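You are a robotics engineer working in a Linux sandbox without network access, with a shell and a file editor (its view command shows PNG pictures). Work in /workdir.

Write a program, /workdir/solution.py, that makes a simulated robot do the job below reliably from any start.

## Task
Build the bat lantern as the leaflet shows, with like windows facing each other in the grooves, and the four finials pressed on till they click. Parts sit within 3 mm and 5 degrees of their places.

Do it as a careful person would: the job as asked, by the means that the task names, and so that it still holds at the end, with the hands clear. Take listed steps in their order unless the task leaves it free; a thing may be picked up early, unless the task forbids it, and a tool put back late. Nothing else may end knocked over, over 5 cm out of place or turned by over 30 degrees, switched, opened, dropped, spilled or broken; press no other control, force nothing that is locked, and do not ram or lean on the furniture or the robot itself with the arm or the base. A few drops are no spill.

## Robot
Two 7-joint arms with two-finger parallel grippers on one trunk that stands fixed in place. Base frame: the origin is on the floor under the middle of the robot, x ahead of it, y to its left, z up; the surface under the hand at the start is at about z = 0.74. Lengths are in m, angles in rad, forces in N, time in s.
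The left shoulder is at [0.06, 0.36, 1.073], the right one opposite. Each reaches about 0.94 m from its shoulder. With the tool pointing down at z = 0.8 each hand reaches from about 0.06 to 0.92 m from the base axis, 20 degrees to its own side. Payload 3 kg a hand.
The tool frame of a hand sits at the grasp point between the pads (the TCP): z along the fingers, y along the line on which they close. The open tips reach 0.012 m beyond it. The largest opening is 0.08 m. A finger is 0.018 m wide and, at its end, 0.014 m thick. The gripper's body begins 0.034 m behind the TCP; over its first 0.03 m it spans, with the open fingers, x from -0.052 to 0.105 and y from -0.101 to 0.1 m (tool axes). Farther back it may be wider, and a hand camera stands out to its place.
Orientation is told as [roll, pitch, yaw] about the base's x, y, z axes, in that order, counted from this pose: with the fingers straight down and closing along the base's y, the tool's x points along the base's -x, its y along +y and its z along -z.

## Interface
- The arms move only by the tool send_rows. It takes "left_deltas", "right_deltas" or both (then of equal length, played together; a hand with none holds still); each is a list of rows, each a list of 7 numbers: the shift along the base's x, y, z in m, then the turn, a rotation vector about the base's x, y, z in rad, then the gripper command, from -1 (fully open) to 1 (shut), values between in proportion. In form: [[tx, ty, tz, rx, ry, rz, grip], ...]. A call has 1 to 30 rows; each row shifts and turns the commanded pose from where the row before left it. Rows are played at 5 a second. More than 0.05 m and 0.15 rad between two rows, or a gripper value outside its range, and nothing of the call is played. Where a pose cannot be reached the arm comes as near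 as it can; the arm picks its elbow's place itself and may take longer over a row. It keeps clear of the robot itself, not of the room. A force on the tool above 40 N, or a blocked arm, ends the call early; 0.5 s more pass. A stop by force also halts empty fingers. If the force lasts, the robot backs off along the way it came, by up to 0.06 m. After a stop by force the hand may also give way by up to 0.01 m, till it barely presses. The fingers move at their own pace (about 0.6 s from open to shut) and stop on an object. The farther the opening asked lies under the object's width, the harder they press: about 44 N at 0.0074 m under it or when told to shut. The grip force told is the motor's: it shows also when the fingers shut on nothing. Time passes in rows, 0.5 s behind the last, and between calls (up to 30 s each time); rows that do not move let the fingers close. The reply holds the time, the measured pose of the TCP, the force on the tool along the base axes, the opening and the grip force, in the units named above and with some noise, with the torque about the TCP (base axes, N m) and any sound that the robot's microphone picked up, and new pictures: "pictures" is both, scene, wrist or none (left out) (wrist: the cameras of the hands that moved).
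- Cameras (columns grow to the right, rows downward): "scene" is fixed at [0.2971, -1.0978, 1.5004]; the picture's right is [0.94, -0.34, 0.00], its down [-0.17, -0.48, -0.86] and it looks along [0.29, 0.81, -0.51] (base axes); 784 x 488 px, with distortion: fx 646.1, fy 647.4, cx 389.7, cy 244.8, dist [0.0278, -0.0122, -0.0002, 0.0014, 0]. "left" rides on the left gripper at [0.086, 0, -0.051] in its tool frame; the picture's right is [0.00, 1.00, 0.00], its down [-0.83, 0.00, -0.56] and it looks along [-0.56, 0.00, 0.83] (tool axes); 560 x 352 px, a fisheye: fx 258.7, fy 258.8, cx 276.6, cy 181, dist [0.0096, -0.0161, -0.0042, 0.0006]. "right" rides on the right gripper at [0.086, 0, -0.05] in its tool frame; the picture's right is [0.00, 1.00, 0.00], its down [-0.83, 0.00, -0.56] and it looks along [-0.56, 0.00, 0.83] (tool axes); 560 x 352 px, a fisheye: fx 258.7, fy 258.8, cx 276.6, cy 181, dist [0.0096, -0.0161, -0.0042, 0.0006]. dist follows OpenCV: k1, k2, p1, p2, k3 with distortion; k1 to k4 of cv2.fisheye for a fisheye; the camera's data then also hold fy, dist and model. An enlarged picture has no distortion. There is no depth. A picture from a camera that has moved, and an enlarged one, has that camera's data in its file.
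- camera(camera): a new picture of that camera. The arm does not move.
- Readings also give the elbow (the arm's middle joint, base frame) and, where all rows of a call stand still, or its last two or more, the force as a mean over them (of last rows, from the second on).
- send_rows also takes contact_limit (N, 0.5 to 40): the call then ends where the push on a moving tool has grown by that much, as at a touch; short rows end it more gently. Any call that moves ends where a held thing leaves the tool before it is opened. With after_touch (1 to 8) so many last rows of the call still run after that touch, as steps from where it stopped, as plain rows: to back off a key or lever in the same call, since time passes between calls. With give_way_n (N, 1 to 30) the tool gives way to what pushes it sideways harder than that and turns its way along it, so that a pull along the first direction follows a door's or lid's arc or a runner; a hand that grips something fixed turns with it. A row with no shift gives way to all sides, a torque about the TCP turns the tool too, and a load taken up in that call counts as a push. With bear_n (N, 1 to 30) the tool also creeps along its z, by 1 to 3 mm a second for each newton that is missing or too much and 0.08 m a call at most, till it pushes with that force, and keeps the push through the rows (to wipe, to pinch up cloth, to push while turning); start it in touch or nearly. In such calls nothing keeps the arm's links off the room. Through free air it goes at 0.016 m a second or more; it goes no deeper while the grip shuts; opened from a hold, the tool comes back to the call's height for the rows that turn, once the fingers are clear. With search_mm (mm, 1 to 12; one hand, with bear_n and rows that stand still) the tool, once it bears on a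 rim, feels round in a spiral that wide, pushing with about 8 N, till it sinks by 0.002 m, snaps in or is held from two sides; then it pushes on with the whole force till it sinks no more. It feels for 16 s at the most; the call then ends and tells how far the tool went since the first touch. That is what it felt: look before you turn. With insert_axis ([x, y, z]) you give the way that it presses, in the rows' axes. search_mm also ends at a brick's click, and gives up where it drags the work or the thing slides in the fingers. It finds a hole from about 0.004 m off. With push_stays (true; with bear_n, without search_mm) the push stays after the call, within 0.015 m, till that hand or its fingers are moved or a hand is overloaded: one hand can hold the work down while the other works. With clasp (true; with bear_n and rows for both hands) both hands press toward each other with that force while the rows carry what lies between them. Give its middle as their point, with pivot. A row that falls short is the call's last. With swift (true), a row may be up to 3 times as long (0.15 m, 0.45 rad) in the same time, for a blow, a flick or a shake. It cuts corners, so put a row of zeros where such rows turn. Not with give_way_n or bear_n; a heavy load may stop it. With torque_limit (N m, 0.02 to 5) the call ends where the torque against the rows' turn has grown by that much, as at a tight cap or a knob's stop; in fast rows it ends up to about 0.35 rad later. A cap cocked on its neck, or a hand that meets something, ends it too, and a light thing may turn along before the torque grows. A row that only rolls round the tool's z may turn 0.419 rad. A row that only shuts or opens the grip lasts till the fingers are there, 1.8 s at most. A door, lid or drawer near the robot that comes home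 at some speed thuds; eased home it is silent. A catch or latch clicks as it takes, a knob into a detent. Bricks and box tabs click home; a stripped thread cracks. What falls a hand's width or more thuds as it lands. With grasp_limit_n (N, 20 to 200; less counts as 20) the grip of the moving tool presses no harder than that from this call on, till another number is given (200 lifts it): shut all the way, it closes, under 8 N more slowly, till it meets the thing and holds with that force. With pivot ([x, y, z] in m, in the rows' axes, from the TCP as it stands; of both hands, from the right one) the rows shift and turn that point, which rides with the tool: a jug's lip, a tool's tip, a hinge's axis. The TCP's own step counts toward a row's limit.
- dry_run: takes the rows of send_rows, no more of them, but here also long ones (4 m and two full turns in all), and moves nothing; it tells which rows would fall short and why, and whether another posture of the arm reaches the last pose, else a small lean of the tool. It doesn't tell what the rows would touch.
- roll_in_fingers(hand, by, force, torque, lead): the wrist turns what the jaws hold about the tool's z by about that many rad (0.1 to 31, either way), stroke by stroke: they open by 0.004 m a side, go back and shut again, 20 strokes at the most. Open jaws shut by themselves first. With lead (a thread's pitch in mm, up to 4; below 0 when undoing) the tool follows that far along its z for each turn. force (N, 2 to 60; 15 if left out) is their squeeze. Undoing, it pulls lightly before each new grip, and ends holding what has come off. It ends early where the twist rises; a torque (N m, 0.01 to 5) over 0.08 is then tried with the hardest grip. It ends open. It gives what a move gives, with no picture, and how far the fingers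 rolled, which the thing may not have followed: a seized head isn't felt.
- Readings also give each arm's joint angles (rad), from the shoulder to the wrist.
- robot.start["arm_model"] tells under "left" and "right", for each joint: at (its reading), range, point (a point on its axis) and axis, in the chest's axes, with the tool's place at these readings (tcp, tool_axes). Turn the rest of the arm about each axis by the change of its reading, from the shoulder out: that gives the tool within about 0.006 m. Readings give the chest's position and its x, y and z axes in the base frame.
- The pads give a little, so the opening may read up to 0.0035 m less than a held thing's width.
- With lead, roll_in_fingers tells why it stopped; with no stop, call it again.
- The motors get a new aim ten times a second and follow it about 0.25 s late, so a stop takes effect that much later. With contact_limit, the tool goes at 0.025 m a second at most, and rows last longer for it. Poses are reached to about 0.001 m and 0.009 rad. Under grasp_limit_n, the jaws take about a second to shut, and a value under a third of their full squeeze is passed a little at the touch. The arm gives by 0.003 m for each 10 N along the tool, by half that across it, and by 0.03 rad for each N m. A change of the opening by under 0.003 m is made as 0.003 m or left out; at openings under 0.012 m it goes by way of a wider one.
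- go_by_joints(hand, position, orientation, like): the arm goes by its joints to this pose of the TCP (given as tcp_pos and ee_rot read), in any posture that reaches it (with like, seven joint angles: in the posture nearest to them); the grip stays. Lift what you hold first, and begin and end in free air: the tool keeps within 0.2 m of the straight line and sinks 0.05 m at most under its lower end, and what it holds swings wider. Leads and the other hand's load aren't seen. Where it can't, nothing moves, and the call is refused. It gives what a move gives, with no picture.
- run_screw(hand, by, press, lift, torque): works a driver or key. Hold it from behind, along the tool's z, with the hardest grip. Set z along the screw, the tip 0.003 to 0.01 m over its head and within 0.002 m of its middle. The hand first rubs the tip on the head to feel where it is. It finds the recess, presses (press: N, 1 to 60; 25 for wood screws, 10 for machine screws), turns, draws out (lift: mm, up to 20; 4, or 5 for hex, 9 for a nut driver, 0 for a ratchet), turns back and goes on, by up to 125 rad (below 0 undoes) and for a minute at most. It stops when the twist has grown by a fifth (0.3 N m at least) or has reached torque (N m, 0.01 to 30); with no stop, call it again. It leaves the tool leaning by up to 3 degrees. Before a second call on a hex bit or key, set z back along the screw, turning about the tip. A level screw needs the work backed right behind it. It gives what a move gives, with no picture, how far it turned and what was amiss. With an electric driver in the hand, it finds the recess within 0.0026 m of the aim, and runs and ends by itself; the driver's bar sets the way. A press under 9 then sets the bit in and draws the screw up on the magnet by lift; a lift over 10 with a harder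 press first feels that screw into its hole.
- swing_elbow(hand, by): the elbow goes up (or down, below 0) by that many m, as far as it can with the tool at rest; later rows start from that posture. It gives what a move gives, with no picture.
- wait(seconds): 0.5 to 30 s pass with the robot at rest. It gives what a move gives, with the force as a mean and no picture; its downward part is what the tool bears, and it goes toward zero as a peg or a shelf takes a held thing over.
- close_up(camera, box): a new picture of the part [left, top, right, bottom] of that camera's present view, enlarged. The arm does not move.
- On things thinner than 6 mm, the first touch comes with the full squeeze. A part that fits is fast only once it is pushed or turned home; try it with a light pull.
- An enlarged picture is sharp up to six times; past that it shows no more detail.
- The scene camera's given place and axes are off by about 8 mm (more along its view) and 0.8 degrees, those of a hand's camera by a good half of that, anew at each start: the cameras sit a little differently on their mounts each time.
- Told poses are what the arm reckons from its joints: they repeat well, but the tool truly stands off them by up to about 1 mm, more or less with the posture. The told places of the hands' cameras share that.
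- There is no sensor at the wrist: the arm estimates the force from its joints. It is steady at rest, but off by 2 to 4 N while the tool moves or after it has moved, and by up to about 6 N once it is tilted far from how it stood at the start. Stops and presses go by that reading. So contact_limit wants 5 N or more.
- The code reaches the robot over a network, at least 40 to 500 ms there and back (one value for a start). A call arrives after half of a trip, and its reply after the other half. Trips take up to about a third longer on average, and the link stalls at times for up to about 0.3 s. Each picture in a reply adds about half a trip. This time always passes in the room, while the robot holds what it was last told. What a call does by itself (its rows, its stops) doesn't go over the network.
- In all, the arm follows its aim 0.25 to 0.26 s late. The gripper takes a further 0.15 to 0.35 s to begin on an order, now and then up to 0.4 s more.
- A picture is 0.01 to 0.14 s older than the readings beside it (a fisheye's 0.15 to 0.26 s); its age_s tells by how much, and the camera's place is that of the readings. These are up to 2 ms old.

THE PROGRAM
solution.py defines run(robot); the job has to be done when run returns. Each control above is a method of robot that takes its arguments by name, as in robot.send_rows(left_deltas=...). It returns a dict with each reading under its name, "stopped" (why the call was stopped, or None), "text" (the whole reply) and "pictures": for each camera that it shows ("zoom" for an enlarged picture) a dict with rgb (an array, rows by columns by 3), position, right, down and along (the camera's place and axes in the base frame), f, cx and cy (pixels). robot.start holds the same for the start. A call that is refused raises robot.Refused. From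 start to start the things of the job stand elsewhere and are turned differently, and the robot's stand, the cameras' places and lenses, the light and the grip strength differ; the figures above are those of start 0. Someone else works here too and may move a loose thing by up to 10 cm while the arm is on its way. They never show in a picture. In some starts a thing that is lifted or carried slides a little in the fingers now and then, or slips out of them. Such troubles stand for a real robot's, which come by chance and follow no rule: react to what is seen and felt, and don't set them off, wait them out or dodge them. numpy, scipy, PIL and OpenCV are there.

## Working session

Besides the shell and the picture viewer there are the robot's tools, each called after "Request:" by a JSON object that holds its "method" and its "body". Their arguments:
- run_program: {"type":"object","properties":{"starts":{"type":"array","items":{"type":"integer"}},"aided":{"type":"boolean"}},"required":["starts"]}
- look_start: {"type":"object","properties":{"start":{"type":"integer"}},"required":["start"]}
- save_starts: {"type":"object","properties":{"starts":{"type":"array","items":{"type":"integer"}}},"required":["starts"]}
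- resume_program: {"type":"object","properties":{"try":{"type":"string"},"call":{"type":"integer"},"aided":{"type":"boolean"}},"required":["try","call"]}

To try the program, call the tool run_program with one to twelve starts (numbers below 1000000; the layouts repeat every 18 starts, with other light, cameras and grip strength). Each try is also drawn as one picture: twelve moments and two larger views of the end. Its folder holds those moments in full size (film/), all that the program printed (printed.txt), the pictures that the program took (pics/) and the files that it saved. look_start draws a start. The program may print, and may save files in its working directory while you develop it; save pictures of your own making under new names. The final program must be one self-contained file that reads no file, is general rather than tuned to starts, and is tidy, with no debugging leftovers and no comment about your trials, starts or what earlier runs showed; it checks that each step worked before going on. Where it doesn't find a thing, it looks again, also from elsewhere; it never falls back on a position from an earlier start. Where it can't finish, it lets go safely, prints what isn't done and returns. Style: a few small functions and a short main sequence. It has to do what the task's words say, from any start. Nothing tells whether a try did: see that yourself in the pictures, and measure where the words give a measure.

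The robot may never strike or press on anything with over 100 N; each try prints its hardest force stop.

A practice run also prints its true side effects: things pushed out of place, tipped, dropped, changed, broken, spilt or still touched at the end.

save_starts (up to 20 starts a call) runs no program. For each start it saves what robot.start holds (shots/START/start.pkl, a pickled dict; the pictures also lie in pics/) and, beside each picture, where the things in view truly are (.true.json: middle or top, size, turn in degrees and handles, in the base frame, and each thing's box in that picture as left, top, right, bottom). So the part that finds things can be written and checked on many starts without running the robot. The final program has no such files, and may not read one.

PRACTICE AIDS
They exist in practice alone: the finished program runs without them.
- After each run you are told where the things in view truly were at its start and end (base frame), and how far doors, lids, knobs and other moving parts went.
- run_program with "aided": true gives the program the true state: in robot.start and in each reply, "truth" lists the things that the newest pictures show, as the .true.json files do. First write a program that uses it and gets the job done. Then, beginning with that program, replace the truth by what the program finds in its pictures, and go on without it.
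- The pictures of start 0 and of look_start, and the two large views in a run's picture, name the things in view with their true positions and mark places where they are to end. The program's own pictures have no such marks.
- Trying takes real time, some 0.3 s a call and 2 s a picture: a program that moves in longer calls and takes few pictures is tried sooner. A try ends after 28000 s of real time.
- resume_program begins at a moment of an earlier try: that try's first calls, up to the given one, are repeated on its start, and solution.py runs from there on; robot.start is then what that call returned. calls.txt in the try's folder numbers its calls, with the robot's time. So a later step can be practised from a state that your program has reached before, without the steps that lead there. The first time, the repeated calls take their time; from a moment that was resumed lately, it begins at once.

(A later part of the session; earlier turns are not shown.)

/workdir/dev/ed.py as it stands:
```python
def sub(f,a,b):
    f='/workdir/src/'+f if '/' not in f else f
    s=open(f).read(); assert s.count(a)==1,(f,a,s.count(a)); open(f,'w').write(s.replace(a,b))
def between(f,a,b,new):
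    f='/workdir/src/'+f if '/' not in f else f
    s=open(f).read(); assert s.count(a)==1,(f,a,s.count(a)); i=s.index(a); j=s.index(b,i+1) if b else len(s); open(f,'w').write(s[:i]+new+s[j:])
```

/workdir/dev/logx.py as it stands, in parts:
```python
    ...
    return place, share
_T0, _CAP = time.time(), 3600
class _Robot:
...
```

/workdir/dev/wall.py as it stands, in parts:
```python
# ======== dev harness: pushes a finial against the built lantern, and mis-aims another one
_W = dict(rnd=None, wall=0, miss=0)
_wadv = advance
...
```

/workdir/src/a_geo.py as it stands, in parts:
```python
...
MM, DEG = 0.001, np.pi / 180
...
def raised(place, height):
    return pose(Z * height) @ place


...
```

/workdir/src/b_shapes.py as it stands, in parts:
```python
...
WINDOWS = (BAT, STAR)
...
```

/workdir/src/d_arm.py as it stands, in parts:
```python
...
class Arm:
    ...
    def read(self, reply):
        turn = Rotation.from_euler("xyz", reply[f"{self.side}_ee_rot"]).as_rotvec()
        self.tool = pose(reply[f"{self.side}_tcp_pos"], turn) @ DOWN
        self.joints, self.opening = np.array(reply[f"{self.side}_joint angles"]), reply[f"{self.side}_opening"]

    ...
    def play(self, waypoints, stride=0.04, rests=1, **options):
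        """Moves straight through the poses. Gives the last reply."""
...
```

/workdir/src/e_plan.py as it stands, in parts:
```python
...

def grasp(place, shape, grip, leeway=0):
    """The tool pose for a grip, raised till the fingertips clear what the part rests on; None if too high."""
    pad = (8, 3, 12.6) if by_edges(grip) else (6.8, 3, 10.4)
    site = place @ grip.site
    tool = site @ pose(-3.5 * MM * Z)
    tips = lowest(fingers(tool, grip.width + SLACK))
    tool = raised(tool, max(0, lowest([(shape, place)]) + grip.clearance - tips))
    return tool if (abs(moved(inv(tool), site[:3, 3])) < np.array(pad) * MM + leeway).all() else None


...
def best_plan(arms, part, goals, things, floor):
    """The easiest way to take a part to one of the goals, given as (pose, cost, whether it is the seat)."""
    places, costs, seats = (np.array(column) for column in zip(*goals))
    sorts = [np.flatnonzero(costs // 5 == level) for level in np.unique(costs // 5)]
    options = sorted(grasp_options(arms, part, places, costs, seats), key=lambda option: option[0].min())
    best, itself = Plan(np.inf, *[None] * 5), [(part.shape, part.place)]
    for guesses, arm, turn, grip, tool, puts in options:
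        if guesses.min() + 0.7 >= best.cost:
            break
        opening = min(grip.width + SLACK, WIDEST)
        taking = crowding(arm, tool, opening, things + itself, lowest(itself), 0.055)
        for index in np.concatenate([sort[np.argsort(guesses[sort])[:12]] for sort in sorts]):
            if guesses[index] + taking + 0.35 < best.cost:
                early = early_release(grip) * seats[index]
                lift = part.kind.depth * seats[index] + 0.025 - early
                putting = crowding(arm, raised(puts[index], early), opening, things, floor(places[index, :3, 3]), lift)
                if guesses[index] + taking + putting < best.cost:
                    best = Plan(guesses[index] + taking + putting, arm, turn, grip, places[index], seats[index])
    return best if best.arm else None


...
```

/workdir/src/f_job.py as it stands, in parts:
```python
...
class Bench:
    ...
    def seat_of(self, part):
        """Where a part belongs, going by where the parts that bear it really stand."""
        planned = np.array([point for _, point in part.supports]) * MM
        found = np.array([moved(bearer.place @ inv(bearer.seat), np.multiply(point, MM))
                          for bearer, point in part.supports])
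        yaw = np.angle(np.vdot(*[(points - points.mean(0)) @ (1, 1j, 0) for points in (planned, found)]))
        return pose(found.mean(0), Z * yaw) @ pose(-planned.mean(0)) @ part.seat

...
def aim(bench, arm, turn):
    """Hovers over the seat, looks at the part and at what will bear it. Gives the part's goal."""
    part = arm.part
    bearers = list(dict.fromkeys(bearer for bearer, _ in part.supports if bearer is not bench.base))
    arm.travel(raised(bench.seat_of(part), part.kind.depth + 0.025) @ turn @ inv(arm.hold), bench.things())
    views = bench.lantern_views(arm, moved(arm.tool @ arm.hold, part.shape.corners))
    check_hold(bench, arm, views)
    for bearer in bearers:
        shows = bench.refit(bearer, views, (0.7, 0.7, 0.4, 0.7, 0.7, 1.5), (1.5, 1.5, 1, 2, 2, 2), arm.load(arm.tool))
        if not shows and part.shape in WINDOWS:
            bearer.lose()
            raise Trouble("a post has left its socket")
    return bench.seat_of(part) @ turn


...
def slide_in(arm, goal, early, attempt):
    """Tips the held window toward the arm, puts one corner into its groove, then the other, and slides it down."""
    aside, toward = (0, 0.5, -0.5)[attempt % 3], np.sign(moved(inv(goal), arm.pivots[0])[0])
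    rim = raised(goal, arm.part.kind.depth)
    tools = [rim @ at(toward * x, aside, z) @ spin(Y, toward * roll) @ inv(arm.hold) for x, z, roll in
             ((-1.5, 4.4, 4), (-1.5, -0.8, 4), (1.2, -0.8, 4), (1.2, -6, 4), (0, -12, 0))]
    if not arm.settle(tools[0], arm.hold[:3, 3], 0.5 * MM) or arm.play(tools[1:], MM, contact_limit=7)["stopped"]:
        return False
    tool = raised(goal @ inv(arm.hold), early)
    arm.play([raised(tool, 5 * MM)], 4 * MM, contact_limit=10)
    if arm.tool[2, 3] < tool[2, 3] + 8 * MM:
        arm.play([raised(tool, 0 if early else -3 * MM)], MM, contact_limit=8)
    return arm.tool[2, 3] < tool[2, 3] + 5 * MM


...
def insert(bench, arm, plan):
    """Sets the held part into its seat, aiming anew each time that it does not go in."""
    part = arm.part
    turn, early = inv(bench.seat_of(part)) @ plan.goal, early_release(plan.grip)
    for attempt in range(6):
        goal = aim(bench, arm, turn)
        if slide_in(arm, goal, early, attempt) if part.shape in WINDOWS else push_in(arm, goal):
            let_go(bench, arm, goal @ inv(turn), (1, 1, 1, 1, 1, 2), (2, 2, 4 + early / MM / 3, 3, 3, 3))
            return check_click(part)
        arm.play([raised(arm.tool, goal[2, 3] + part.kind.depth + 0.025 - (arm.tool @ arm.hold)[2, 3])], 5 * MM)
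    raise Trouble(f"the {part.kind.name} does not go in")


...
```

```bash
cd /workdir && python3 - <<'E'
exec(open('dev/ed.py').read())
sub('e_plan.py','''def grasp(place, shape, grip, leeway=0):''','''def hover(part):
    """How high over its seat a part is held for aiming. A window has to clear the pins even if it has slid."""
    return part.kind.depth + (0.04 if part.shape in WINDOWS else 0.025)


def grasp(place, shape, grip, leeway=0):''')
sub('e_plan.py','''                lift = part.kind.depth * seats[index] + 0.025 - early
''','''                lift = hover(part) - early if seats[index] else 0.025
''')
sub('f_job.py','raised(bench.seat_of(part), part.kind.depth + 0.025) @ turn','raised(bench.seat_of(part), hover(part)) @ turn')
sub('f_job.py','goal[2, 3] + part.kind.depth + 0.025 - (arm.tool @ arm.hold)[2, 3]','goal[2, 3] + hover(part) - (arm.tool @ arm.hold)[2, 3]')
sub('f_job.py','''(1.2, -6, 4), (0, -12, 0))]
''','''(1.2, -6, 4), (0, -12, 0))]
    arm.play([raised(tools[0], 0.02)], 5 * MM)
''')
E
sed -i 's/_T0, _CAP = time.time(), 3600/_T0, _CAP = time.time(), 2000/' dev/logx.py
sed -e "s/_W = dict(rnd=None, wall=0, miss=0)/_W = dict(rnd=None, wall=9, miss=0)/" dev/wall.py > dev/miss.py
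echo "_W_SEED = 1" > /tmp/seed.py
dev/mk.sh dev/logx.py /tmp/seed.py dev/miss.py; awk 'length>120' src/*.py
```

```text
1696 solution.py
```

Request:
{"method": "run_program", "body": {"starts": [32,26,29,30,31,33], "aided": true}}

```text
start 32: the program ran to its end; ended at 1443 s after 641 calls; force stops 0; side effects: none; picture: runs/039_start32/film.png
truly, at the start (base frame, m): lantern base middle [0.645, -0.008, 0.754], turned -90.0 degrees; pillar candle middle [0.522, 0.317, 0.775], turned 59.0 degrees; grooved post middle [0.635, 0.227, 0.804], turned -90.0 degrees; bat window middle [0.683, -0.158, 0.791], turned -90.0 degrees; grooved post middle [0.635, 0.157, 0.804], turned -90.0 degrees; bat window middle [0.754, -0.158, 0.791], turned -90.0 degrees; grooved post middle [0.71, 0.227, 0.804], turned -90.0 degrees; star window middle [0.683, -0.268, 0.791], turned -90.0 degrees; grooved post middle [0.71, 0.157, 0.804], turned -90.0 degrees; star window middle [0.754, -0.268, 0.791], turned -90.0 degrees; top frame middle [0.584, -0.158, 0.758], turned -90.0 degrees; lantern roof middle [0.54, -0.285, 0.771], turned -125.0 degrees; finial middle [0.736, 0.191, 0.753], turned 60.0 degrees; finial middle [0.709, 0.088, 0.753], turned 1.0 degrees; finial middle [0.711, 0.322, 0.753], turned -23.0 degrees; finial middle [0.64, 0.098, 0.753], turned -38.0 degrees
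truly, at the end (base frame, m): lantern base middle [0.645, -0.007, 0.754], turned -90.0 degrees; grooved post middle [0.605, -0.047, 0.811], turned -90.0 degrees; bat window middle [0.685, -0.007, 0.807], turned -90.0 degrees; grooved post middle [0.685, -0.047, 0.811], turned -89.0 degrees; bat window middle [0.605, -0.007, 0.807], turned -90.0 degrees; grooved post middle [0.605, 0.033, 0.811], turned -90.0 degrees; star window middle [0.645, 0.033, 0.807], turned 180.0 degrees; grooved post middle [0.685, 0.033, 0.811], turned -179.0 degrees; star window middle [0.645, -0.047, 0.807], turned -180.0 degrees; top frame middle [0.645, -0.007, 0.857], turned -90.0 degrees; lantern roof middle [0.645, -0.007, 0.879], turned -180.0 degrees; finial middle [0.605, -0.047, 0.871], turned 15.0 degrees; finial middle [0.685, -0.047, 0.871], turned -16.0 degrees; finial middle [0.605, 0.033, 0.871], turned 53.0 degrees; finial middle [0.685, 0.033, 0.871], turned -133.0 degrees
the finial slipped out of the fingers
the bat window has moved
the bat window has moved
the finial has missed its pin
the finial has not clicked
The lantern is built.

start 26: the program ran to its end; ended at 1899 s after 837 calls; force stops 0; side effects: none; picture: runs/039_start26/film.png
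truly, at the start (base frame, m): lantern base middle [0.634, 0.028, 0.754], turned -88.0 degrees; pillar candle middle [0.731, 0.085, 0.775], turned 73.0 degrees; grooved post middle [0.615, 0.262, 0.804], turned -88.0 degrees; bat window middle [0.679, -0.121, 0.791], turned -88.0 degrees; grooved post middle [0.618, 0.192, 0.804], turned -88.0 degrees; bat window middle [0.749, -0.118, 0.791], turned -88.0 degrees; grooved post middle [0.69, 0.265, 0.804], turned -88.0 degrees; star window middle [0.683, -0.23, 0.791], turned -88.0 degrees; grooved post middle [0.693, 0.195, 0.804], turned -88.0 degrees; star window middle [0.753, -0.228, 0.791], turned -88.0 degrees; top frame middle [0.58, -0.124, 0.758], turned -88.0 degrees; lantern roof middle [0.529, -0.263, 0.771], turned 163.0 degrees; finial middle [0.772, 0.277, 0.753], turned -28.0 degrees; finial middle [0.648, 0.149, 0.753], turned -3.0 degrees; finial middle [0.531, -0.049, 0.753], turned -26.0 degrees; finial middle [0.537, 0.307, 0.753], turned 51.0 degrees
truly, at the end (base frame, m): lantern base middle [0.635, 0.028, 0.754], turned -87.0 degrees; grooved post middle [0.597, -0.014, 0.811], turned -177.0 degrees; bat window middle [0.675, 0.03, 0.807], turned -87.0 degrees; grooved post middle [0.677, -0.01, 0.811], turned -87.0 degrees; bat window middle [0.595, 0.026, 0.807], turned -87.0 degrees; grooved post middle [0.593, 0.066, 0.811], turned -87.0 degrees; star window middle [0.633, 0.069, 0.807], turned -177.0 degrees; grooved post middle [0.673, 0.07, 0.811], turned -177.0 degrees; star window middle [0.636, -0.011, 0.807], turned -177.0 degrees; top frame middle [0.635, 0.029, 0.857], turned -87.0 degrees; lantern roof middle [0.634, 0.029, 0.88], turned 3.0 degrees; finial middle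 [0.593, 0.066, 0.871], turned 78.0 degrees; finial middle [0.677, -0.01, 0.871], turned -154.0 degrees; finial middle [0.673, 0.07, 0.871], turned 146.0 degrees; finial middle [0.597, -0.013, 0.872], turned 4.0 degrees
the post slipped out of the fingers
the post slipped out of the fingers
the post slipped out of the fingers
the finial is not where it was seen
the finial has missed its pin
the finial has missed its pin
the roof slipped out of the fingers
The lantern is built.

start 29: the program ran to its end; ended at 1605 s after 674 calls; force stops 0; side effects: none; picture: runs/039_start29/film.png
truly, at the start (base frame, m): lantern base middle [0.731, -0.053, 0.754], turned -93.0 degrees; pillar candle middle [0.611, 0.089, 0.775], turned -84.0 degrees; grooved post middle [0.734, 0.183, 0.804], turned -93.0 degrees; bat window middle [0.762, -0.205, 0.791], turned -93.0 degrees; grooved post middle [0.73, 0.113, 0.804], turned -93.0 degrees; bat window middle [0.832, -0.208, 0.791], turned -93.0 degrees; grooved post middle [0.809, 0.178, 0.804], turned -93.0 degrees; star window middle [0.756, -0.314, 0.791], turned -93.0 degrees; grooved post middle [0.805, 0.109, 0.804], turned -93.0 degrees; star window middle [0.826, -0.318, 0.791], turned -93.0 degrees; top frame middle [0.663, -0.199, 0.758], turned -93.0 degrees; lantern roof middle [0.724, -0.43, 0.77], turned 42.0 degrees; finial middle [0.772, 0.026, 0.753], turned -34.0 degrees; finial middle [0.831, 0.285, 0.753], turned 1.0 degrees; finial middle [0.833, -0.01, 0.753], turned -69.0 degrees; finial middle [0.681, 0.233, 0.753], turned -63.0 degrees
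truly, at the end (base frame, m): lantern base middle [0.732, -0.055, 0.754], turned -95.0 degrees; pillar candle middle [0.733, -0.055, 0.785], turned -74.0 degrees; grooved post middle [0.689, -0.091, 0.811], turned -95.0 degrees; bat window middle [0.772, -0.058, 0.807], turned -95.0 degrees; grooved post middle [0.769, -0.098, 0.811], turned -95.0 degrees; bat window middle [0.692, -0.051, 0.807], turned -95.0 degrees; grooved post middle [0.696, -0.012, 0.811], turned -95.0 degrees; star window middle [0.736, -0.015, 0.807], turned 175.0 degrees; grooved post middle [0.776, -0.018, 0.811], turned -95.0 degrees; star window middle [0.729, -0.095, 0.807], turned 175.0 degrees; top frame middle [0.732, -0.055, 0.857], turned -95.0 degrees; lantern roof middle [0.733, -0.055, 0.879], turned -5.0 degrees; finial middle [0.769, -0.098, 0.871], turned 171.0 degrees; finial middle [0.689, -0.091, 0.871], turned 132.0 degrees; finial middle [0.776, -0.018, 0.871], turned -177.0 degrees; finial middle [0.696, -0.012, 0.871], turned -177.0 degrees
the finial has missed its pin
the finial is not where it was seen
the finial has missed its pin
The lantern is built.

start 30: the program ran to its end; ended at 1139 s after 578 calls; force stops 0; side effects: none; picture: runs/039_start30/film.png
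truly, at the start (base frame, m): lantern base middle [0.671, -0.012, 0.754], turned -90.0 degrees; pillar candle middle [0.57, 0.145, 0.775], turned -144.0 degrees; grooved post middle [0.659, 0.223, 0.804], turned -90.0 degrees; bat window middle [0.71, -0.162, 0.791], turned -90.0 degrees; grooved post middle [0.66, 0.153, 0.804], turned -90.0 degrees; bat window middle [0.781, -0.162, 0.791], turned -90.0 degrees; grooved post middle [0.734, 0.223, 0.804], turned -90.0 degrees; star window middle [0.711, -0.272, 0.791], turned -90.0 degrees; grooved post middle [0.735, 0.153, 0.804], turned -90.0 degrees; star window middle [0.781, -0.272, 0.791], turned -90.0 degrees; top frame middle [0.611, -0.163, 0.758], turned -90.0 degrees; lantern roof middle [0.617, -0.377, 0.771], turned -139.0 degrees; finial middle [0.77, 0.031, 0.753], turned -56.0 degrees; finial middle [0.64, 0.277, 0.753], turned -42.0 degrees; finial middle [0.801, 0.092, 0.753], turned -41.0 degrees; finial middle [0.731, 0.071, 0.753], turned -53.0 degrees
truly, at the end (base frame, m): lantern base middle [0.671, -0.01, 0.754], turned -90.0 degrees; pillar candle middle [0.671, -0.01, 0.785], turned -156.0 degrees; grooved post middle [0.631, -0.05, 0.811], turned -90.0 degrees; bat window middle [0.712, -0.01, 0.807], turned -90.0 degrees; grooved post middle [0.711, -0.05, 0.811], turned -90.0 degrees; bat window middle [0.631, -0.01, 0.807], turned -90.0 degrees; grooved post middle [0.631, 0.03, 0.811], turned -90.0 degrees; star window middle [0.672, 0.03, 0.807], turned 180.0 degrees; grooved post middle [0.712, 0.03, 0.811], turned 180.0 degrees; star window middle [0.671, -0.05, 0.807], turned 180.0 degrees; top frame middle [0.671, -0.01, 0.857], turned -90.0 degrees; lantern roof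 middle [0.672, -0.01, 0.879], turned 180.0 degrees; finial middle [0.712, 0.03, 0.871], turned 97.0 degrees; finial middle [0.631, 0.03, 0.871], turned 74.0 degrees; finial middle [0.711, -0.05, 0.871], turned -6.0 degrees; finial middle [0.631, -0.05, 0.871], turned 15.0 degrees
the finial did not stay where it was put
the finial has missed its pin
The lantern is built.

start 31: the program ran to its end; ended at 2561 s after 1302 calls; force stops 0; side effects: none; picture: runs/039_start31/film.png
truly, at the start (base frame, m): lantern base middle [0.708, -0.058, 0.754], turned -90.0 degrees; pillar candle middle [0.822, -0.047, 0.775], turned 131.0 degrees; grooved post middle [0.697, 0.177, 0.804], turned -90.0 degrees; bat window middle [0.748, -0.208, 0.791], turned -90.0 degrees; grooved post middle [0.698, 0.107, 0.804], turned -90.0 degrees; bat window middle [0.819, -0.207, 0.791], turned -90.0 degrees; grooved post middle [0.772, 0.177, 0.804], turned -90.0 degrees; star window middle [0.749, -0.318, 0.791], turned -90.0 degrees; grooved post middle [0.773, 0.107, 0.804], turned -90.0 degrees; star window middle [0.819, -0.317, 0.791], turned -90.0 degrees; top frame middle [0.649, -0.208, 0.758], turned -90.0 degrees; lantern roof middle [0.702, -0.33, 0.771], turned 92.0 degrees; finial middle [0.6, 0.224, 0.753], turned 52.0 degrees; finial middle [0.809, 0.013, 0.753], turned 29.0 degrees; finial middle [0.727, 0.282, 0.753], turned 51.0 degrees; finial middle [0.823, 0.217, 0.753], turned -37.0 degrees
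truly, at the end (base frame, m): lantern base middle [0.751, -0.015, 0.754], turned -36.0 degrees; grooved post middle [0.76, -0.071, 0.811], turned -36.0 degrees; bat window middle [0.774, 0.018, 0.807], turned -35.0 degrees; grooved post middle [0.807, -0.006, 0.811], turned -35.0 degrees; bat window middle [0.728, -0.047, 0.807], turned -36.0 degrees; grooved post middle [0.695, -0.024, 0.811], turned -36.0 degrees; star window middle [0.718, 0.008, 0.807], turned -126.0 degrees; grooved post middle [0.742, 0.041, 0.811], turned -35.0 degrees; star window middle [0.783, -0.038, 0.807], turned -126.0 degrees; top frame middle [0.751, -0.015, 0.857], turned -36.0 degrees; lantern roof middle [0.702, -0.33, 0.771], turned 92.0 degrees; finial middle [0.742, 0.041, 0.871], turned -161.0 degrees; finial middle [0.807, -0.006, 0.871], turned 139.0 degrees; finial middle [0.695, -0.024, 0.871], turned 165.0 degrees; finial middle [0.518, -0.105, 0.751], turned -49.0 degrees
the finial has not clicked
what was found is not the finial
what was found is not the finial
what was found is not the finial
what was found is not the finial
what was found is not the finial
the lantern has moved
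the finial does not go in
the finial does not go in
what was found is not the finial
^^^^^^^^^^^^^^^^^^^^^^^^^^^^^^^^^^^^
  File "solution.py", line 710, in travel
    stopped = self.play([*path[int(path[0, 2, 3] == self.tool[2, 3]):], goal])["stopped"]
              ~~~~~~~~~^^^^^^^^^^^^^^^^^^^^^^^^^^^^^^^^^^^^^^^^^^^^^^^^^^^^^^^
  File "solution.py", line 1609, in _logged_play
    reply = _play(self, waypoints, stride, rests, **options)
  File "solution.py", line 653, in play
    reply = self.robot.send_rows(**{f"{self.side}_deltas": rows[first:first + 30]}, **options)
  File "solution.py", line 1598, in call
    if time.time() - _T0 > _CAP: raise RuntimeError('real time cap')
                                 ^^^^^^^^^^^^^^^^^^^^^^^^^^^^^^^^^^^
RuntimeError: real time cap

start 33: the program ran to its end; ended at 953 s after 482 calls; force stops 0; side effects: none; picture: runs/039_start33/film.png
truly, at the start (base frame, m): lantern base middle [0.712, -0.013, 0.754], turned -89.0 degrees; pillar candle middle [0.743, 0.274, 0.775], turned -67.0 degrees; grooved post middle [0.699, 0.222, 0.804], turned -89.0 degrees; bat window middle [0.753, -0.162, 0.791], turned -89.0 degrees; grooved post middle [0.7, 0.152, 0.804], turned -89.0 degrees; bat window middle [0.824, -0.161, 0.791], turned -89.0 degrees; grooved post middle [0.774, 0.223, 0.804], turned -89.0 degrees; star window middle [0.755, -0.272, 0.791], turned -89.0 degrees; grooved post middle [0.775, 0.153, 0.804], turned -89.0 degrees; star window middle [0.825, -0.271, 0.791], turned -89.0 degrees; top frame middle [0.654, -0.164, 0.758], turned -89.0 degrees; lantern roof middle [0.589, -0.335, 0.771], turned -104.0 degrees; finial middle [0.831, 0.175, 0.753], turned 57.0 degrees; finial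 middle [0.577, 0.318, 0.753], turned 8.0 degrees; finial middle [0.623, 0.255, 0.753], turned -18.0 degrees; finial middle [0.628, 0.299, 0.753], turned 43.0 degrees
truly, at the end (base frame, m): lantern base middle [0.712, -0.012, 0.754], turned -90.0 degrees; pillar candle middle [0.712, -0.012, 0.785], turned 4.0 degrees; grooved post middle [0.672, -0.053, 0.811], turned -89.0 degrees; bat window middle [0.752, -0.011, 0.807], turned -89.0 degrees; grooved post middle [0.752, -0.052, 0.811], turned -90.0 degrees; bat window middle [0.671, -0.013, 0.807], turned -90.0 degrees; grooved post middle [0.671, 0.027, 0.811], turned -89.0 degrees; star window middle [0.711, 0.028, 0.807], turned -179.0 degrees; grooved post middle [0.751, 0.029, 0.811], turned -179.0 degrees; star window middle [0.712, -0.052, 0.807], turned -179.0 degrees; top frame middle [0.712, -0.012, 0.857], turned -89.0 degrees; lantern roof middle [0.712, -0.013, 0.879], turned -89.0 degrees; finial middle [0.752, -0.052, 0.871], turned -172.0 degrees; finial middle [0.751, 0.029, 0.871], turned 78.0 degrees; finial middle [0.672, -0.053, 0.871], turned 99.0 degrees; finial middle [0.671, 0.027, 0.871], turned 10.0 degrees
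The lantern is built.
```

```bash
cd /workdir; grep -v SHORT runs/039_start31/log.txt | grep -n "HARNESS\|PRINT\|=====" | sed -n 12,70p | cut -c1-160
```

```text
235: 528.7 advance =========== top frame #10 try 1 call 275
254: 567.4 advance =========== finial #11 try 2 call 295
264: 600.8 advance =========== finial #11 try 3 call 312
274: 625.6 HARNESS miss [-5.0, -1.7, 0.0]
293: 679.4 PRINT the finial has not clicked
294: 686.3 advance =========== finial #11 try 4 call 347
301: 697.6 advance =========== finial #11 try 5 call 360
318: 774.4 advance =========== finial #11 try 6 call 376
358: 964.7 PRINT what was found is not the finial
359: 968.8 advance =========== finial #11 try 7 call 478
398:1164.7 PRINT what was found is not the finial
399:1169.1 advance =========== finial #11 try 8 call 582
436:1367.0 PRINT what was found is not the finial
437:1371.5 advance =========== finial #11 try 9 call 686
476:1568.8 PRINT what was found is not the finial
477:1573.2 advance =========== finial #11 try 10 call 790
515:1771.7 PRINT what was found is not the finial
516:1775.8 advance =========== finial #12 try 1 call 894
525:1811.3 advance =========== finial #12 try 2 call 912
533:1849.2 PRINT the lantern has moved
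538:1870.1 advance =========== finial #12 try 3 call 939
548:1901.5 HARNESS miss [1.0, 3.0, 0.0]
586:1954.1 PRINT the finial does not go in
587:1957.2 advance =========== finial #12 try 4 call 980
594:1969.7 advance =========== finial #12 try 5 call 993
644:2042.3 PRINT the finial does not go in
645:2045.2 advance =========== finial #12 try 6 call 1035
652:2057.0 advance =========== finial #12 try 7 call 1048
663:2099.4 advance =========== finial #13 try 1 call 1067
675:2146.8 advance =========== finial #13 try 2 call 1088
694:2181.6 advance =========== finial #14 try 1 call 1106
705:2225.5 advance =========== finial #14 try 2 call 1126
724:2265.8 advance =========== finial #11 try 11 call 1148
755:2404.1 PRINT what was found is not the finial
756:2408.4 advance =========== finial #11 try 12 call 1223
```

```bash
cd /workdir && for s in 31 30; do echo "== $s"; grep -v SHORT runs/039_start$s/log.txt | grep -B22 -m1 "PRINT the finial" | cut -c1-210; done
```

```text
== 31
 625.6    nof#148 FINIAL sh 0.92 (0.92/113 -) moved [0.22, 0.16, 0.43] [-0.01, 0.77, 0.02] at [747.4, -102.0, 894.5] rpy[0.4, 0.3, 29.9] TRUTH d[0.5, -0.0, -0.5] yaw 78.0 tilt 1
 625.6    nof#149 FRAME sh 0.92 (0.88/699 0.96/776) moved [0.07, -0.12, 0.13] [-0.11, -0.04, 0.03] at [706.8, -61.6, 856.6] rpy[-0.0, -0.1, -0.1] TRUTH d[0.8, -0.6, -0.4] yaw -90.0 tilt 0
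 625.6   -> aim goal [746.8, -101.7, 859.6] rpy[0.0, 0.0, 29.9] hold [-0.9, 0.0, 13.1] rpy[-179.6, -0.7, 180.0]
 625.6 HARNESS miss [-5.0, -1.7, 0.0]
 637.0       play r {'contact_limit': 7} err [0.3, 0.3, 15.5] [0.0, 0.0, 0.0] z 881.8 F [0.8, 0.0, -0.9] w 0.014 stopped in row 9 touchan
 654.2       TEXT ['the right tool went since the first touch: [-0.0006, -0.0017, 0.0]']
 654.2       play r {'bear_n': 10, 'insert_axis': [0, 0, -1], 'search_mm': 3} err  z 881.7 F [-0.2, 0.5, 6.7] w 0.014 
 656.1       play r {'contact_limit': 7} err [-0.2, -0.6, 14.6] [0.11, -0.2, 0.97] z 880.9 F [-2.3, 0.1, -0.4] w 0.0143 stopped in row 7 touchan
 656.1   -> push_in False off [0.42, -1.72, 8.15] [0.04, -0.12, 0.07]
 659.2    nof#150 LANTERN sh 0.75 (0.75/2109) moved [-0.75, -0.55, 0.21] [0.0, -0.02, 0.19] at [705.8, -62.0, 745.9] rpy[0.0, -0.0, 0.1] TRUTH d[-0.2, -1.0, -0.1] yaw -90.0 tilt 0
 659.2    nof#151 LANTERN sh 0.95 (0.95/2852) moved [0.71, 1.09, 0.93] [-0.01, 0.01, -0.13] at [706.5, -60.9, 746.8] rpy[-0.0, -0.0, 0.0] TRUTH d[0.5, 0.1, 0.8] yaw -90.0 tilt 0
 659.2    nof#152 FINIAL sh 0.92 (0.92/127 -) moved [1.28, 0.88, -0.75] [1.07, -0.78, 0.02] at [748.3, -101.6, 893.4] rpy[0.5, -1.1, 30.0] TRUTH d[2.2, 0.3, -1.6] yaw 79.0 tilt 7
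 659.2    nof#153 FRAME sh 0.92 (0.89/698 0.95/777) moved [-0.14, 0.05, 0.12] [0.01, 0.02, 0.12] at [705.9, -62.1, 856.7] rpy[-0.1, -0.1, 0.2] TRUTH d[-0.1, -1.1, -0.3] yaw -90.0 tilt 0
 659.2   -> aim goal [746.1, -101.9, 859.7] rpy[0.0, 0.0, 30.2] hold [-2.5, 0.2, 13.9] rpy[-179.1, 0.5, 180.0]
 671.2       play r {'contact_limit': 7} err [0.7, 0.7, 12.07] [0.0, 0.0, 0.0] z 879.3 F [-1.3, 1.3, 1.1] w 0.014 stopped in row 12 toucha
 673.4       play r {'bear_n': 24, 'insert_axis': [0, 0, -1]} err  z 872.3 F [-3.6, 0.1, 23.6] w 0.0143 
 675.5       play r {'bear_n': 30, 'insert_axis': [0, 0, -1]} err  z 872.3 F [-5.6, -0.7, 30.1] w 0.0143 
 675.5   -> push_in True off [2.84, 2.13, -1.34] [0.46, -0.56, -0.11]
 679.4       play r {} err [-4.1, -1.3, -21.3] [-0.88, 0.49, 0.0] z 902.5 F [0.0, 0.6, -0.4] w 0.0242 
 679.4    nof#154 LANTERN sh 0.81 (0.81/2021) moved [0.69, 0.38, 0.41] [-0.07, -0.02, -0.15] at [706.5, -61.6, 746.1] rpy[-0.1, -0.0, -0.0] TRUTH d[0.5, -0.6, 0.1] yaw -90.0 tilt 0
 679.4    nof#155 LANTERN sh 0.96 (0.96/2798) moved [0.32, 1.0, 0.93] [0.0, -0.0, 0.08] at [706.9, -60.6, 747.0] rpy[-0.1, -0.0, 0.1] TRUTH d[0.9, 0.4, 1.0] yaw -90.0 tilt 0
 679.4    nof#156 FINIAL sh 0.84 (0.89/178 0.76/132) moved [0.98, 0.14, 1.79] [-1.25, -0.52, 0.23] at [747.0, -101.8, 861.5] rpy[-1.3, -0.5, 0.5] TRUTH d[-0.1, -0.5, 0.5] yaw 80.0 tilt 0
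 679.4 PRINT the finial has not clicked
== 30
  77.4    rest13#46 FINIAL sh 0.82 (0.81/255 0.90/157) moved [0.0, 0.0, 0.0] [0.0, 0.0, 0.0] at [723.6, 61.7, 753.3] rpy[-52.3, 87.6, -11.4] TRUTH d[0.9, -2.1, 0.5] yaw -53.0 tilt 90
  92.6    nof#47 LANTERN sh 0.98 (0.98/846) moved [0.77, 0.27, -0.62] [0.01, 0.01, -0.06] at [671.4, -13.1, 745.9] rpy[0.0, 0.0, 0.1] TRUTH d[0.4, -1.1, -0.1] yaw -90.0 tilt 0
  92.6    rest13#48 FINIAL sh 0.84 (0.96/172 0.48/169) moved [0.0, 0.0, 0.0] [0.0, 0.0, 0.0] at [647.2, 284.4, 752.7] rpy[37.0, 87.8, -98.3] TRUTH d[-0.6, -0.3, 0.0] yaw -42.0 tilt 90
  92.6   -> advance SEATED
  92.6 advance =========== finial #12 try 1 call 58
  92.6   -> plan_for finial w15 left 37/-2>0/0 aside cost 23.0 goal [468.0, 105.0, 748.0]
 102.7    nof#49 FINIAL sh 0.68 (0.70/258) moved [-1.27, 1.05, 0.49] [-0.42, 0.33, 0.17] at [760.8, 23.3, 754.2] rpy[-103.3, 87.8, -65.8] TRUTH d[-0.5, -1.0, 1.1] yaw -56.0 tilt 90
 109.0       play l {'contact_limit': 7} err [-0.25, 0.24, -0.11] [-0.18, -0.14, -0.13] z 760.3 F [0.6, 1.6, 0.3] w 0.0248 
 112.5   -> pick w 0.0140
 116.6    nof#50 LANTERN sh 0.99 (0.99/846) moved [0.64, 0.11, -0.31] [0.01, 0.01, -0.05] at [671.2, -13.3, 746.2] rpy[0.0, 0.0, 0.1] TRUTH d[0.2, -1.3, 0.2] yaw -90.0 tilt 0
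 116.6    nof#51 FINIAL sh 0.69 (0.61/214 0.84/148) moved [1.25, -0.07, 0.82] [-0.04, 0.39, 0.5] at [469.5, 103.9, 778.7] rpy[137.0, 89.5, 137.7] TRUTH d[0.5, 0.1, -0.4] yaw -89.0 tilt 90
 121.8       play l {'contact_limit': 7} err [0.96, 0.26, 4.23] [-0.05, -0.12, -0.08] z 752.8 F [0.1, 2.5, 1.5] w 0.014 stopped in row 12 toucha
 125.7    nof#52 FINIAL sh 0.63 (0.62/262) moved [0.19, 0.12, -0.1] [-0.22, 1.07, -0.23] at [468.7, 104.8, 747.6] rpy[-168.1, 88.9, -168.3] TRUTH d[-0.3, -0.2, 0.4] yaw -90.0 tilt 90
 125.7 advance =========== finial #11 try 1 call 75
 125.7   -> plan_for finial w23 left -16/-12>120/-14 aside cost 26.2 goal [468.0, 185.0, 748.0]
 132.3    nof#53 FINIAL sh 0.84 (0.82/165) moved [-0.18, 1.0, -0.6] [-1.71, 1.22, -0.47] at [808.6, 98.5, 753.1] rpy[-57.0, 86.2, 166.6] TRUTH d[-1.3, -0.1, 0.5] yaw -44.0 tilt 90
 138.6       play l {'contact_limit': 7} err [0.11, 0.53, 0.11] [0.13, 0.11, 0.07] z 762.0 F [1.5, 0.1, 1.3] w 0.0329 
 142.2   -> pick w 0.0213
 151.2    nof#54 LANTERN sh 0.98 (0.98/846) moved [0.53, 0.05, -0.39] [0.01, 0.01, -0.05] at [671.1, -13.3, 746.1] rpy[0.0, 0.0, 0.1] TRUTH d[0.1, -1.3, 0.1] yaw -90.0 tilt 0
 151.2    nof#55 FINIAL sh 0.37 (0.31/67 0.49/12) moved [-0.86, 1.85, 2.08] [0.43, 0.01, 0.4] at [467.8, 186.3, 780.1] rpy[-84.3, -89.4, -95.3] TRUTH d[2.8, -1.6, 1.1] yaw 3.0 tilt 98
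 156.1       play l {'contact_limit': 7} err [0.35, -0.3, 6.0] [-0.06, -0.14, 0.01] z 755.2 F [1.1, 1.3, 0.3] w 0.0136 stopped in row 11 toucha
 160.0    nof#56 FINIAL sh 0.24 (0.24/165) moved [-2.09, 0.29, 0.42] [0.11, -0.47, 1.38] at [466.1, 185.0, 748.1] rpy[-13.0, -89.5, -165.6] TRUTH d[2.1, -1.8, 1.2] yaw 23.0 tilt 90
 160.0 PRINT the finial did not stay where it was put
```

```bash
cd /workdir && grep -v SHORT runs/039_start31/log.txt | sed -n 294,358p | cut -c1-210
```

```text
 686.3 advance =========== finial #11 try 4 call 347
 686.3 search ['finial']
 689.4    nof#157 LANTERN sh 0.94 (0.94/2854) moved [0.25, 1.07, 1.1] [0.0, -0.0, 0.07] at [706.8, -60.5, 747.2] rpy[-0.1, -0.0, 0.1] TRUTH d[0.8, 0.5, 1.2] yaw -90.0 tilt 0
 689.4    rest1#158 FINIAL sh 0.81 (0.84/174 0.71/168) moved [0.0, 0.0, 0.0] [0.0, 0.0, 0.0] at [746.7, -101.0, 861.7] rpy[-0.1, -1.2, 1.5] TRUTH d[-0.6, 0.0, 0.7] yaw 80.0 tilt 0
 697.6    rest14#159 FINIAL sh 0.83 (0.92/52 0.34/38) moved [0.0, 0.0, 0.0] [0.0, 0.0, 0.0] at [759.9, -100.1, 854.7] rpy[149.0, 83.0, -31.3] TRUTH d[2.0, 0.9, -18.4] yaw 80.0 tilt 0
 697.6    nof#160 FINIAL sh 0.72 (0.96/52 0.38/36) moved [0.02, -0.47, -0.33] [-0.59, -0.16, -0.03] at [759.9, -100.6, 854.4] rpy[145.7, 82.5, -34.5] TRUTH d[2.0, 0.4, -18.8] yaw 80.0 tilt 0
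 697.6   -> advance off 14.6
 697.6 advance =========== finial #11 try 5 call 360
 697.6   -> plan_for NONE finial
 697.6   -> plan_for NONE finial
 697.6   -> plan_for NONE finial
 697.6   -> plan_for NONE finial
 697.6   -> plan_for NONE finial
 697.6   -> best_sweep right [748.8, -132.7, 867.5] rpy[180.0, -15.0, -0.0] pull [75.0, 129.9, 0.0]
 737.8       play r {'contact_limit': 7} err [0.4, 0.26, -0.17] [0.17, 0.22, 0.14] z 867.3 F [-1.7, 1.4, 0.7] w 0.0 
 743.6       play r {'contact_limit': 5.5} err [-49.4, -88.14, 0.7] [0.17, 0.22, 0.14] z 868.0 F [0.0, -0.5, 0.9] w 0.0 stopped in row 27 toucha
 755.2       play r {'contact_limit': 5.5} err [1.1, -1.84, 0.7] [0.17, 0.22, 0.14] z 868.0 F [0.2, -1.2, 1.1] w 0.0 
 766.2       play r {} err [1.25, -0.08, -1.84] [0.0, 0.2, -0.11] z 1027.1 F [0.7, -0.4, -1.3] w 0.0 
 774.4    fit#161 BOARD sh 0.92 (0.91/1401 0.93/1394) moved [0.68, 0.56, -0.16] [-0.05, 0.02, -0.08] at [708.1, -59.3, 745.5] rpy[-0.1, 0.0, 0.2] 
 774.4    fit#162 BOARD sh 0.92 (0.91/1401 0.93/1394) moved [0.69, 0.56, -0.16] [-0.05, 0.02, -0.08] at [708.1, -59.3, 745.5] rpy[-0.1, 0.0, 0.2] 
 774.4    fit#163 BOARD sh 0.92 (0.91/1401 0.93/1394) moved [0.69, 0.56, -0.16] [-0.05, 0.02, -0.09] at [708.1, -59.3, 745.5] rpy[-0.1, 0.0, 0.2] 
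 774.4    fit#164 BOARD sh 0.92 (0.91/1401 0.93/1394) moved [0.68, 0.56, -0.15] [-0.05, 0.02, -0.08] at [708.1, -59.3, 745.5] rpy[-0.1, 0.0, 0.2] 
 774.4    fit#165 BOARD sh 0.92 (0.91/1401 0.93/1394) moved [0.68, 0.56, -0.16] [-0.05, 0.02, -0.08] at [708.1, -59.3, 745.5] rpy[-0.1, 0.0, 0.2] 
 774.4   -> find_board [708.1, -59.3, 745.5] rpy[-0.1, 0.0, 0.2] moved [0.68, 0.56, -0.16] [-0.05, 0.02, -0.08]
 774.4 advance =========== finial #11 try 6 call 376
 774.4 search ['finial']
 778.7    nof#166 LANTERN sh 0.21 (0.21/2860) moved [-0.01, 0.08, -0.6] [-0.0, 0.0, 0.0] at [706.5, -61.5, 745.5] rpy[-0.1, -0.0, -0.0] TRUTH d[-44.5, -46.5, -0.5] yaw -35.0 tilt 0
 778.7    rest1#167 FINIAL sh 0.27 (0.27/165) moved [0.0, 0.0, 0.0] [0.0, 0.0, 0.0] at [831.0, 24.0, 756.4] rpy[149.2, 74.1, -30.0] TRUTH d[14.4, 28.6, -118.2] yaw 137.0 tilt 0
 787.1    nof#168 LANTERN sh 0.21 (0.21/2860) moved [0.04, 0.15, -0.02] [-0.0, -0.0, -0.01] at [706.6, -61.4, 746.1] rpy[-0.1, -0.0, -0.0] TRUTH d[-44.4, -46.4, 0.1] yaw -35.0 tilt 0
 787.1    rest1#169 FINIAL sh 0.38 (0.37/157) moved [0.0, 0.0, 0.0] [0.0, 0.0, 0.0] at [829.0, 15.8, 756.5] rpy[147.0, 80.3, -43.3] TRUTH d[12.3, 22.7, -117.1] yaw 137.0 tilt 0
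 800.6    nof#170 LANTERN sh 0.29 (0.29/2854) moved [2.04, 1.42, 0.01] [0.0, -0.0, -0.05] at [708.6, -60.2, 746.1] rpy[-0.1, -0.0, -0.1] TRUTH d[-42.4, -45.2, 0.1] yaw -35.0 tilt 0
 800.6    rest1#171 FINIAL sh 0.26 (0.25/162) moved [0.0, 0.0, 0.0] [0.0, 0.0, 0.0] at [834.3, 23.6, 759.0] rpy[157.4, 70.0, -23.2] TRUTH d[17.9, 28.5, -116.5] yaw 137.0 tilt 0
 808.9    nof#172 LANTERN sh 0.30 (0.30/2853) moved [1.94, 1.59, -0.2] [-0.0, -0.0, -0.04] at [708.5, -60.0, 745.9] rpy[-0.1, -0.0, -0.0] TRUTH d[-42.5, -45.0, -0.1] yaw -35.0 tilt 0
 808.9    rest1#173 FINIAL sh 0.53 (0.52/146) moved [0.0, 0.0, 0.0] [0.0, 0.0, 0.0] at [825.5, 29.3, 755.1] rpy[79.0, 88.1, -111.3] TRUTH d[8.7, 36.2, -116.8] yaw 137.0 tilt 0
 821.5    nof#174 LANTERN sh 0.22 (0.23/2861) moved [-0.29, 1.81, -0.16] [-0.0, 0.0, 0.03] at [706.2, -59.8, 745.9] rpy[-0.1, -0.0, 0.0] TRUTH d[-44.8, -44.8, -0.1] yaw -35.0 tilt 0
 821.5    rest1#175 FINIAL sh 0.49 (0.48/165) moved [0.0, 0.0, 0.0] [0.0, 0.0, 0.0] at [835.5, 12.0, 760.6] rpy[162.2, 66.0, -31.3] TRUTH d[19.6, 19.1, -115.7] yaw 137.0 tilt 0
 833.7    nof#176 LANTERN sh 0.29 (0.29/2853) moved [2.33, 1.68, 0.35] [-0.0, 0.0, 0.0] at [708.9, -59.9, 746.5] rpy[-0.1, -0.0, -0.0] TRUTH d[-42.1, -44.9, 0.5] yaw -35.0 tilt 0
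 833.7    rest1#177 FINIAL sh 0.00 (-) moved [0.0, 0.0, 0.0] [0.0, 0.0, 0.0] at [834.9, 29.3, 755.4] rpy[145.7, 82.5, -34.5] TRUTH d[18.0, 34.3, -117.8] yaw 137.0 tilt 0
 845.6    nof#178 LANTERN sh 0.23 (0.23/2860) moved [-0.29, 1.51, -0.58] [-0.0, 0.0, 0.05] at [706.2, -60.1, 745.5] rpy[-0.1, -0.0, 0.0] TRUTH d[-44.8, -45.1, -0.5] yaw -35.0 tilt 0
 845.6    rest1#179 FINIAL sh 0.43 (0.42/161) moved [0.0, 0.0, 0.0] [0.0, 0.0, 0.0] at [817.8, 21.5, 755.0] rpy[126.5, 84.2, -46.0] TRUTH d[1.0, 25.0, -117.6] yaw 137.0 tilt 0
 866.6    nof#180 LANTERN sh 0.23 (0.23/2860) moved [-0.19, 1.62, 0.03] [-0.0, 0.0, 0.03] at [706.3, -60.0, 746.1] rpy[-0.1, -0.0, 0.0] TRUTH d[-44.7, -45.0, 0.1] yaw -35.0 tilt 0
 866.6    rest1#181 FINIAL sh 0.41 (0.40/172) moved [0.0, 0.0, 0.0] [0.0, 0.0, 0.0] at [840.4, 28.5, 757.8] rpy[146.2, 81.5, -27.4] TRUTH d[23.6, 32.2, -115.5] yaw 137.0 tilt 0
 879.1    nof#182 LANTERN sh 0.30 (0.30/2854) moved [2.01, 1.62, -0.02] [-0.0, 0.0, -0.01] at [708.5, -60.0, 746.1] rpy[-0.1, -0.0, -0.0] TRUTH d[-42.5, -45.0, 0.1] yaw -35.0 tilt 0
 879.1    rest1#183 FINIAL sh 0.22 (0.20/165) moved [0.0, 0.0, 0.0] [0.0, 0.0, 0.0] at [837.4, 28.7, 756.3] rpy[164.5, 76.9, -1.0] TRUTH d[21.0, 31.0, -118.1] yaw 137.0 tilt 0
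 879.1    nof#184 LANTERN sh 0.31 (0.31/2853) moved [2.25, 1.6, 0.08] [-0.0, 0.0, -0.02] at [708.8, -60.0, 746.2] rpy[-0.1, -0.0, -0.0] TRUTH d[-42.2, -45.0, 0.2] yaw -35.0 tilt 0
 879.1    rest13#185 FINIAL sh 0.79 (0.79/62) moved [0.0, 0.0, 0.0] [0.0, 0.0, 0.0] at [884.8, 107.9, 748.1] rpy[-33.8, 84.9, -71.2] TRUTH d[69.6, -113.8, -4.1] yaw -39.0 tilt 90
 879.1    nof#186 LANTERN sh 0.32 (0.32/2853) moved [2.27, 1.33, -0.04] [-0.0, 0.0, -0.03] at [708.8, -60.3, 746.1] rpy[-0.1, -0.0, -0.0] TRUTH d[-42.2, -45.3, 0.1] yaw -35.0 tilt 0
 879.1    rest84#187 FINIAL sh 0.68 (0.67/85) moved [0.0, 0.0, 0.0] [0.0, 0.0, 0.0] at [881.1, 103.0, 752.9] rpy[85.7, 0.1, 53.0] TRUTH d[65.8, -118.6, 0.8] yaw -39.0 tilt 90
 909.0    nof#188 LANTERN sh 0.30 (0.30/2853) moved [2.32, 1.45, 0.5] [-0.0, 0.0, -0.04] at [708.9, -60.1, 746.6] rpy[-0.1, -0.0, -0.0] TRUTH d[-42.2, -45.1, 0.6] yaw -35.0 tilt 0
 909.0    rest1#189 FINIAL sh 0.00 (-) moved [0.0, 0.0, 0.0] [0.0, 0.0, 0.0] at [834.9, 29.3, 755.4] rpy[145.7, 82.5, -34.5] TRUTH d[18.0, 34.3, -117.8] yaw 137.0 tilt 0
 918.9    nof#190 LANTERN sh 0.22 (0.22/2862) moved [-0.34, 1.5, -0.64] [-0.0, 0.0, 0.03] at [706.2, -60.1, 745.5] rpy[-0.1, -0.0, 0.0] TRUTH d[-44.8, -45.1, -0.5] yaw -35.0 tilt 0
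 918.9    rest1#191 FINIAL sh 0.45 (0.44/161) moved [0.0, 0.0, 0.0] [0.0, 0.0, 0.0] at [813.9, 24.7, 758.9] rpy[161.9, 76.9, -4.4] TRUTH d[-2.5, 27.0, -115.5] yaw 137.0 tilt 0
 928.3    nof#192 LANTERN sh 0.28 (0.29/2853) moved [2.26, 1.6, 0.48] [-0.0, 0.0, -0.01] at [708.8, -60.0, 746.6] rpy[-0.1, -0.0, -0.0] TRUTH d[-42.2, -45.0, 0.6] yaw -35.0 tilt 0
 928.3    rest1#193 FINIAL sh 0.99 (0.98/51) moved [0.0, 0.0, 0.0] [0.0, 0.0, 0.0] at [837.6, 27.8, 756.2] rpy[95.9, 86.8, -113.6] TRUTH d[22.1, 38.2, -115.9] yaw 137.0 tilt 0
 939.3    nof#194 LANTERN sh 0.22 (0.22/2860) moved [-0.13, 1.67, -0.45] [-0.0, 0.0, 0.05] at [706.4, -59.9, 745.7] rpy[-0.1, -0.0, 0.0] TRUTH d[-44.6, -44.9, -0.3] yaw -35.0 tilt 0
 939.3    rest1#195 FINIAL sh 0.35 (0.40/158) moved [0.0, 0.0, 0.0] [0.0, 0.0, 0.0] at [820.2, 8.1, 756.9] rpy[148.9, 78.2, -24.9] TRUTH d[3.5, 11.8, -117.0] yaw 137.0 tilt 0
 939.3    nof#196 LANTERN sh 0.24 (0.24/2860) moved [-0.26, 1.97, -0.11] [-0.0, 0.0, 0.04] at [706.3, -59.6, 746.0] rpy[-0.1, -0.0, 0.0] TRUTH d[-44.7, -44.6, 0.0] yaw -35.0 tilt 0
 939.3    rest13#197 FINIAL sh 0.71 (0.72/193) moved [0.0, 0.0, 0.0] [0.0, 0.0, 0.0] at [876.6, -51.2, 749.1] rpy[-3.5, 85.6, -128.6] TRUTH d[64.3, -55.2, -122.0] yaw 137.0 tilt 0
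 939.3    nof#198 LANTERN sh 0.24 (0.24/2860) moved [-0.51, 1.93, 0.01] [-0.0, -0.0, 0.04] at [706.0, -59.7, 746.1] rpy[-0.1, -0.0, 0.0] TRUTH d[-45.0, -44.6, 0.1] yaw -35.0 tilt 0
 939.3    rest84#199 FINIAL sh 0.69 (0.67/193) moved [0.0, 0.0, 0.0] [0.0, 0.0, 0.0] at [878.3, -52.2, 750.5] rpy[85.7, -1.5, -35.1] TRUTH d[66.0, -56.2, -120.6] yaw 137.0 tilt 0
 964.7    rest14#200 FINIAL sh 0.50 (0.40/190 0.36/193) moved [0.0, 0.0, 0.0] [0.0, 0.0, 0.0] at [891.4, -57.1, 777.2] rpy[-125.2, 87.2, 145.9] TRUTH d[85.6, -63.1, -95.2] yaw 137.0 tilt 0
 964.7    nof#201 FINIAL sh 0.52 (0.62/190 0.43/193) moved [-3.35, -0.73, 0.58] [-1.12, 0.43, -0.56] at [888.1, -57.9, 777.7] rpy[-100.5, 87.2, 170.0] TRUTH d[82.2, -63.9, -94.4] yaw 137.0 tilt 0
 964.7    nof#202 FINIAL sh 0.62 (0.62/190) moved [-1.76, -1.24, -1.45] [-1.47, -0.04, -0.36] at [889.7, -58.4, 775.7] rpy[-93.7, 87.7, 177.0] TRUTH d[83.8, -64.4, -96.3] yaw 137.0 tilt 0
 964.7    nof#203 FINIAL sh 0.40 (0.39/149) moved [2.46, 0.36, 3.68] [-0.18, -0.02, -0.43] at [892.1, -58.0, 779.4] rpy[-85.4, 87.7, -175.2] TRUTH d[86.2, -64.0, -92.6] yaw 137.0 tilt 0
 964.7 PRINT what was found is not the finial
```

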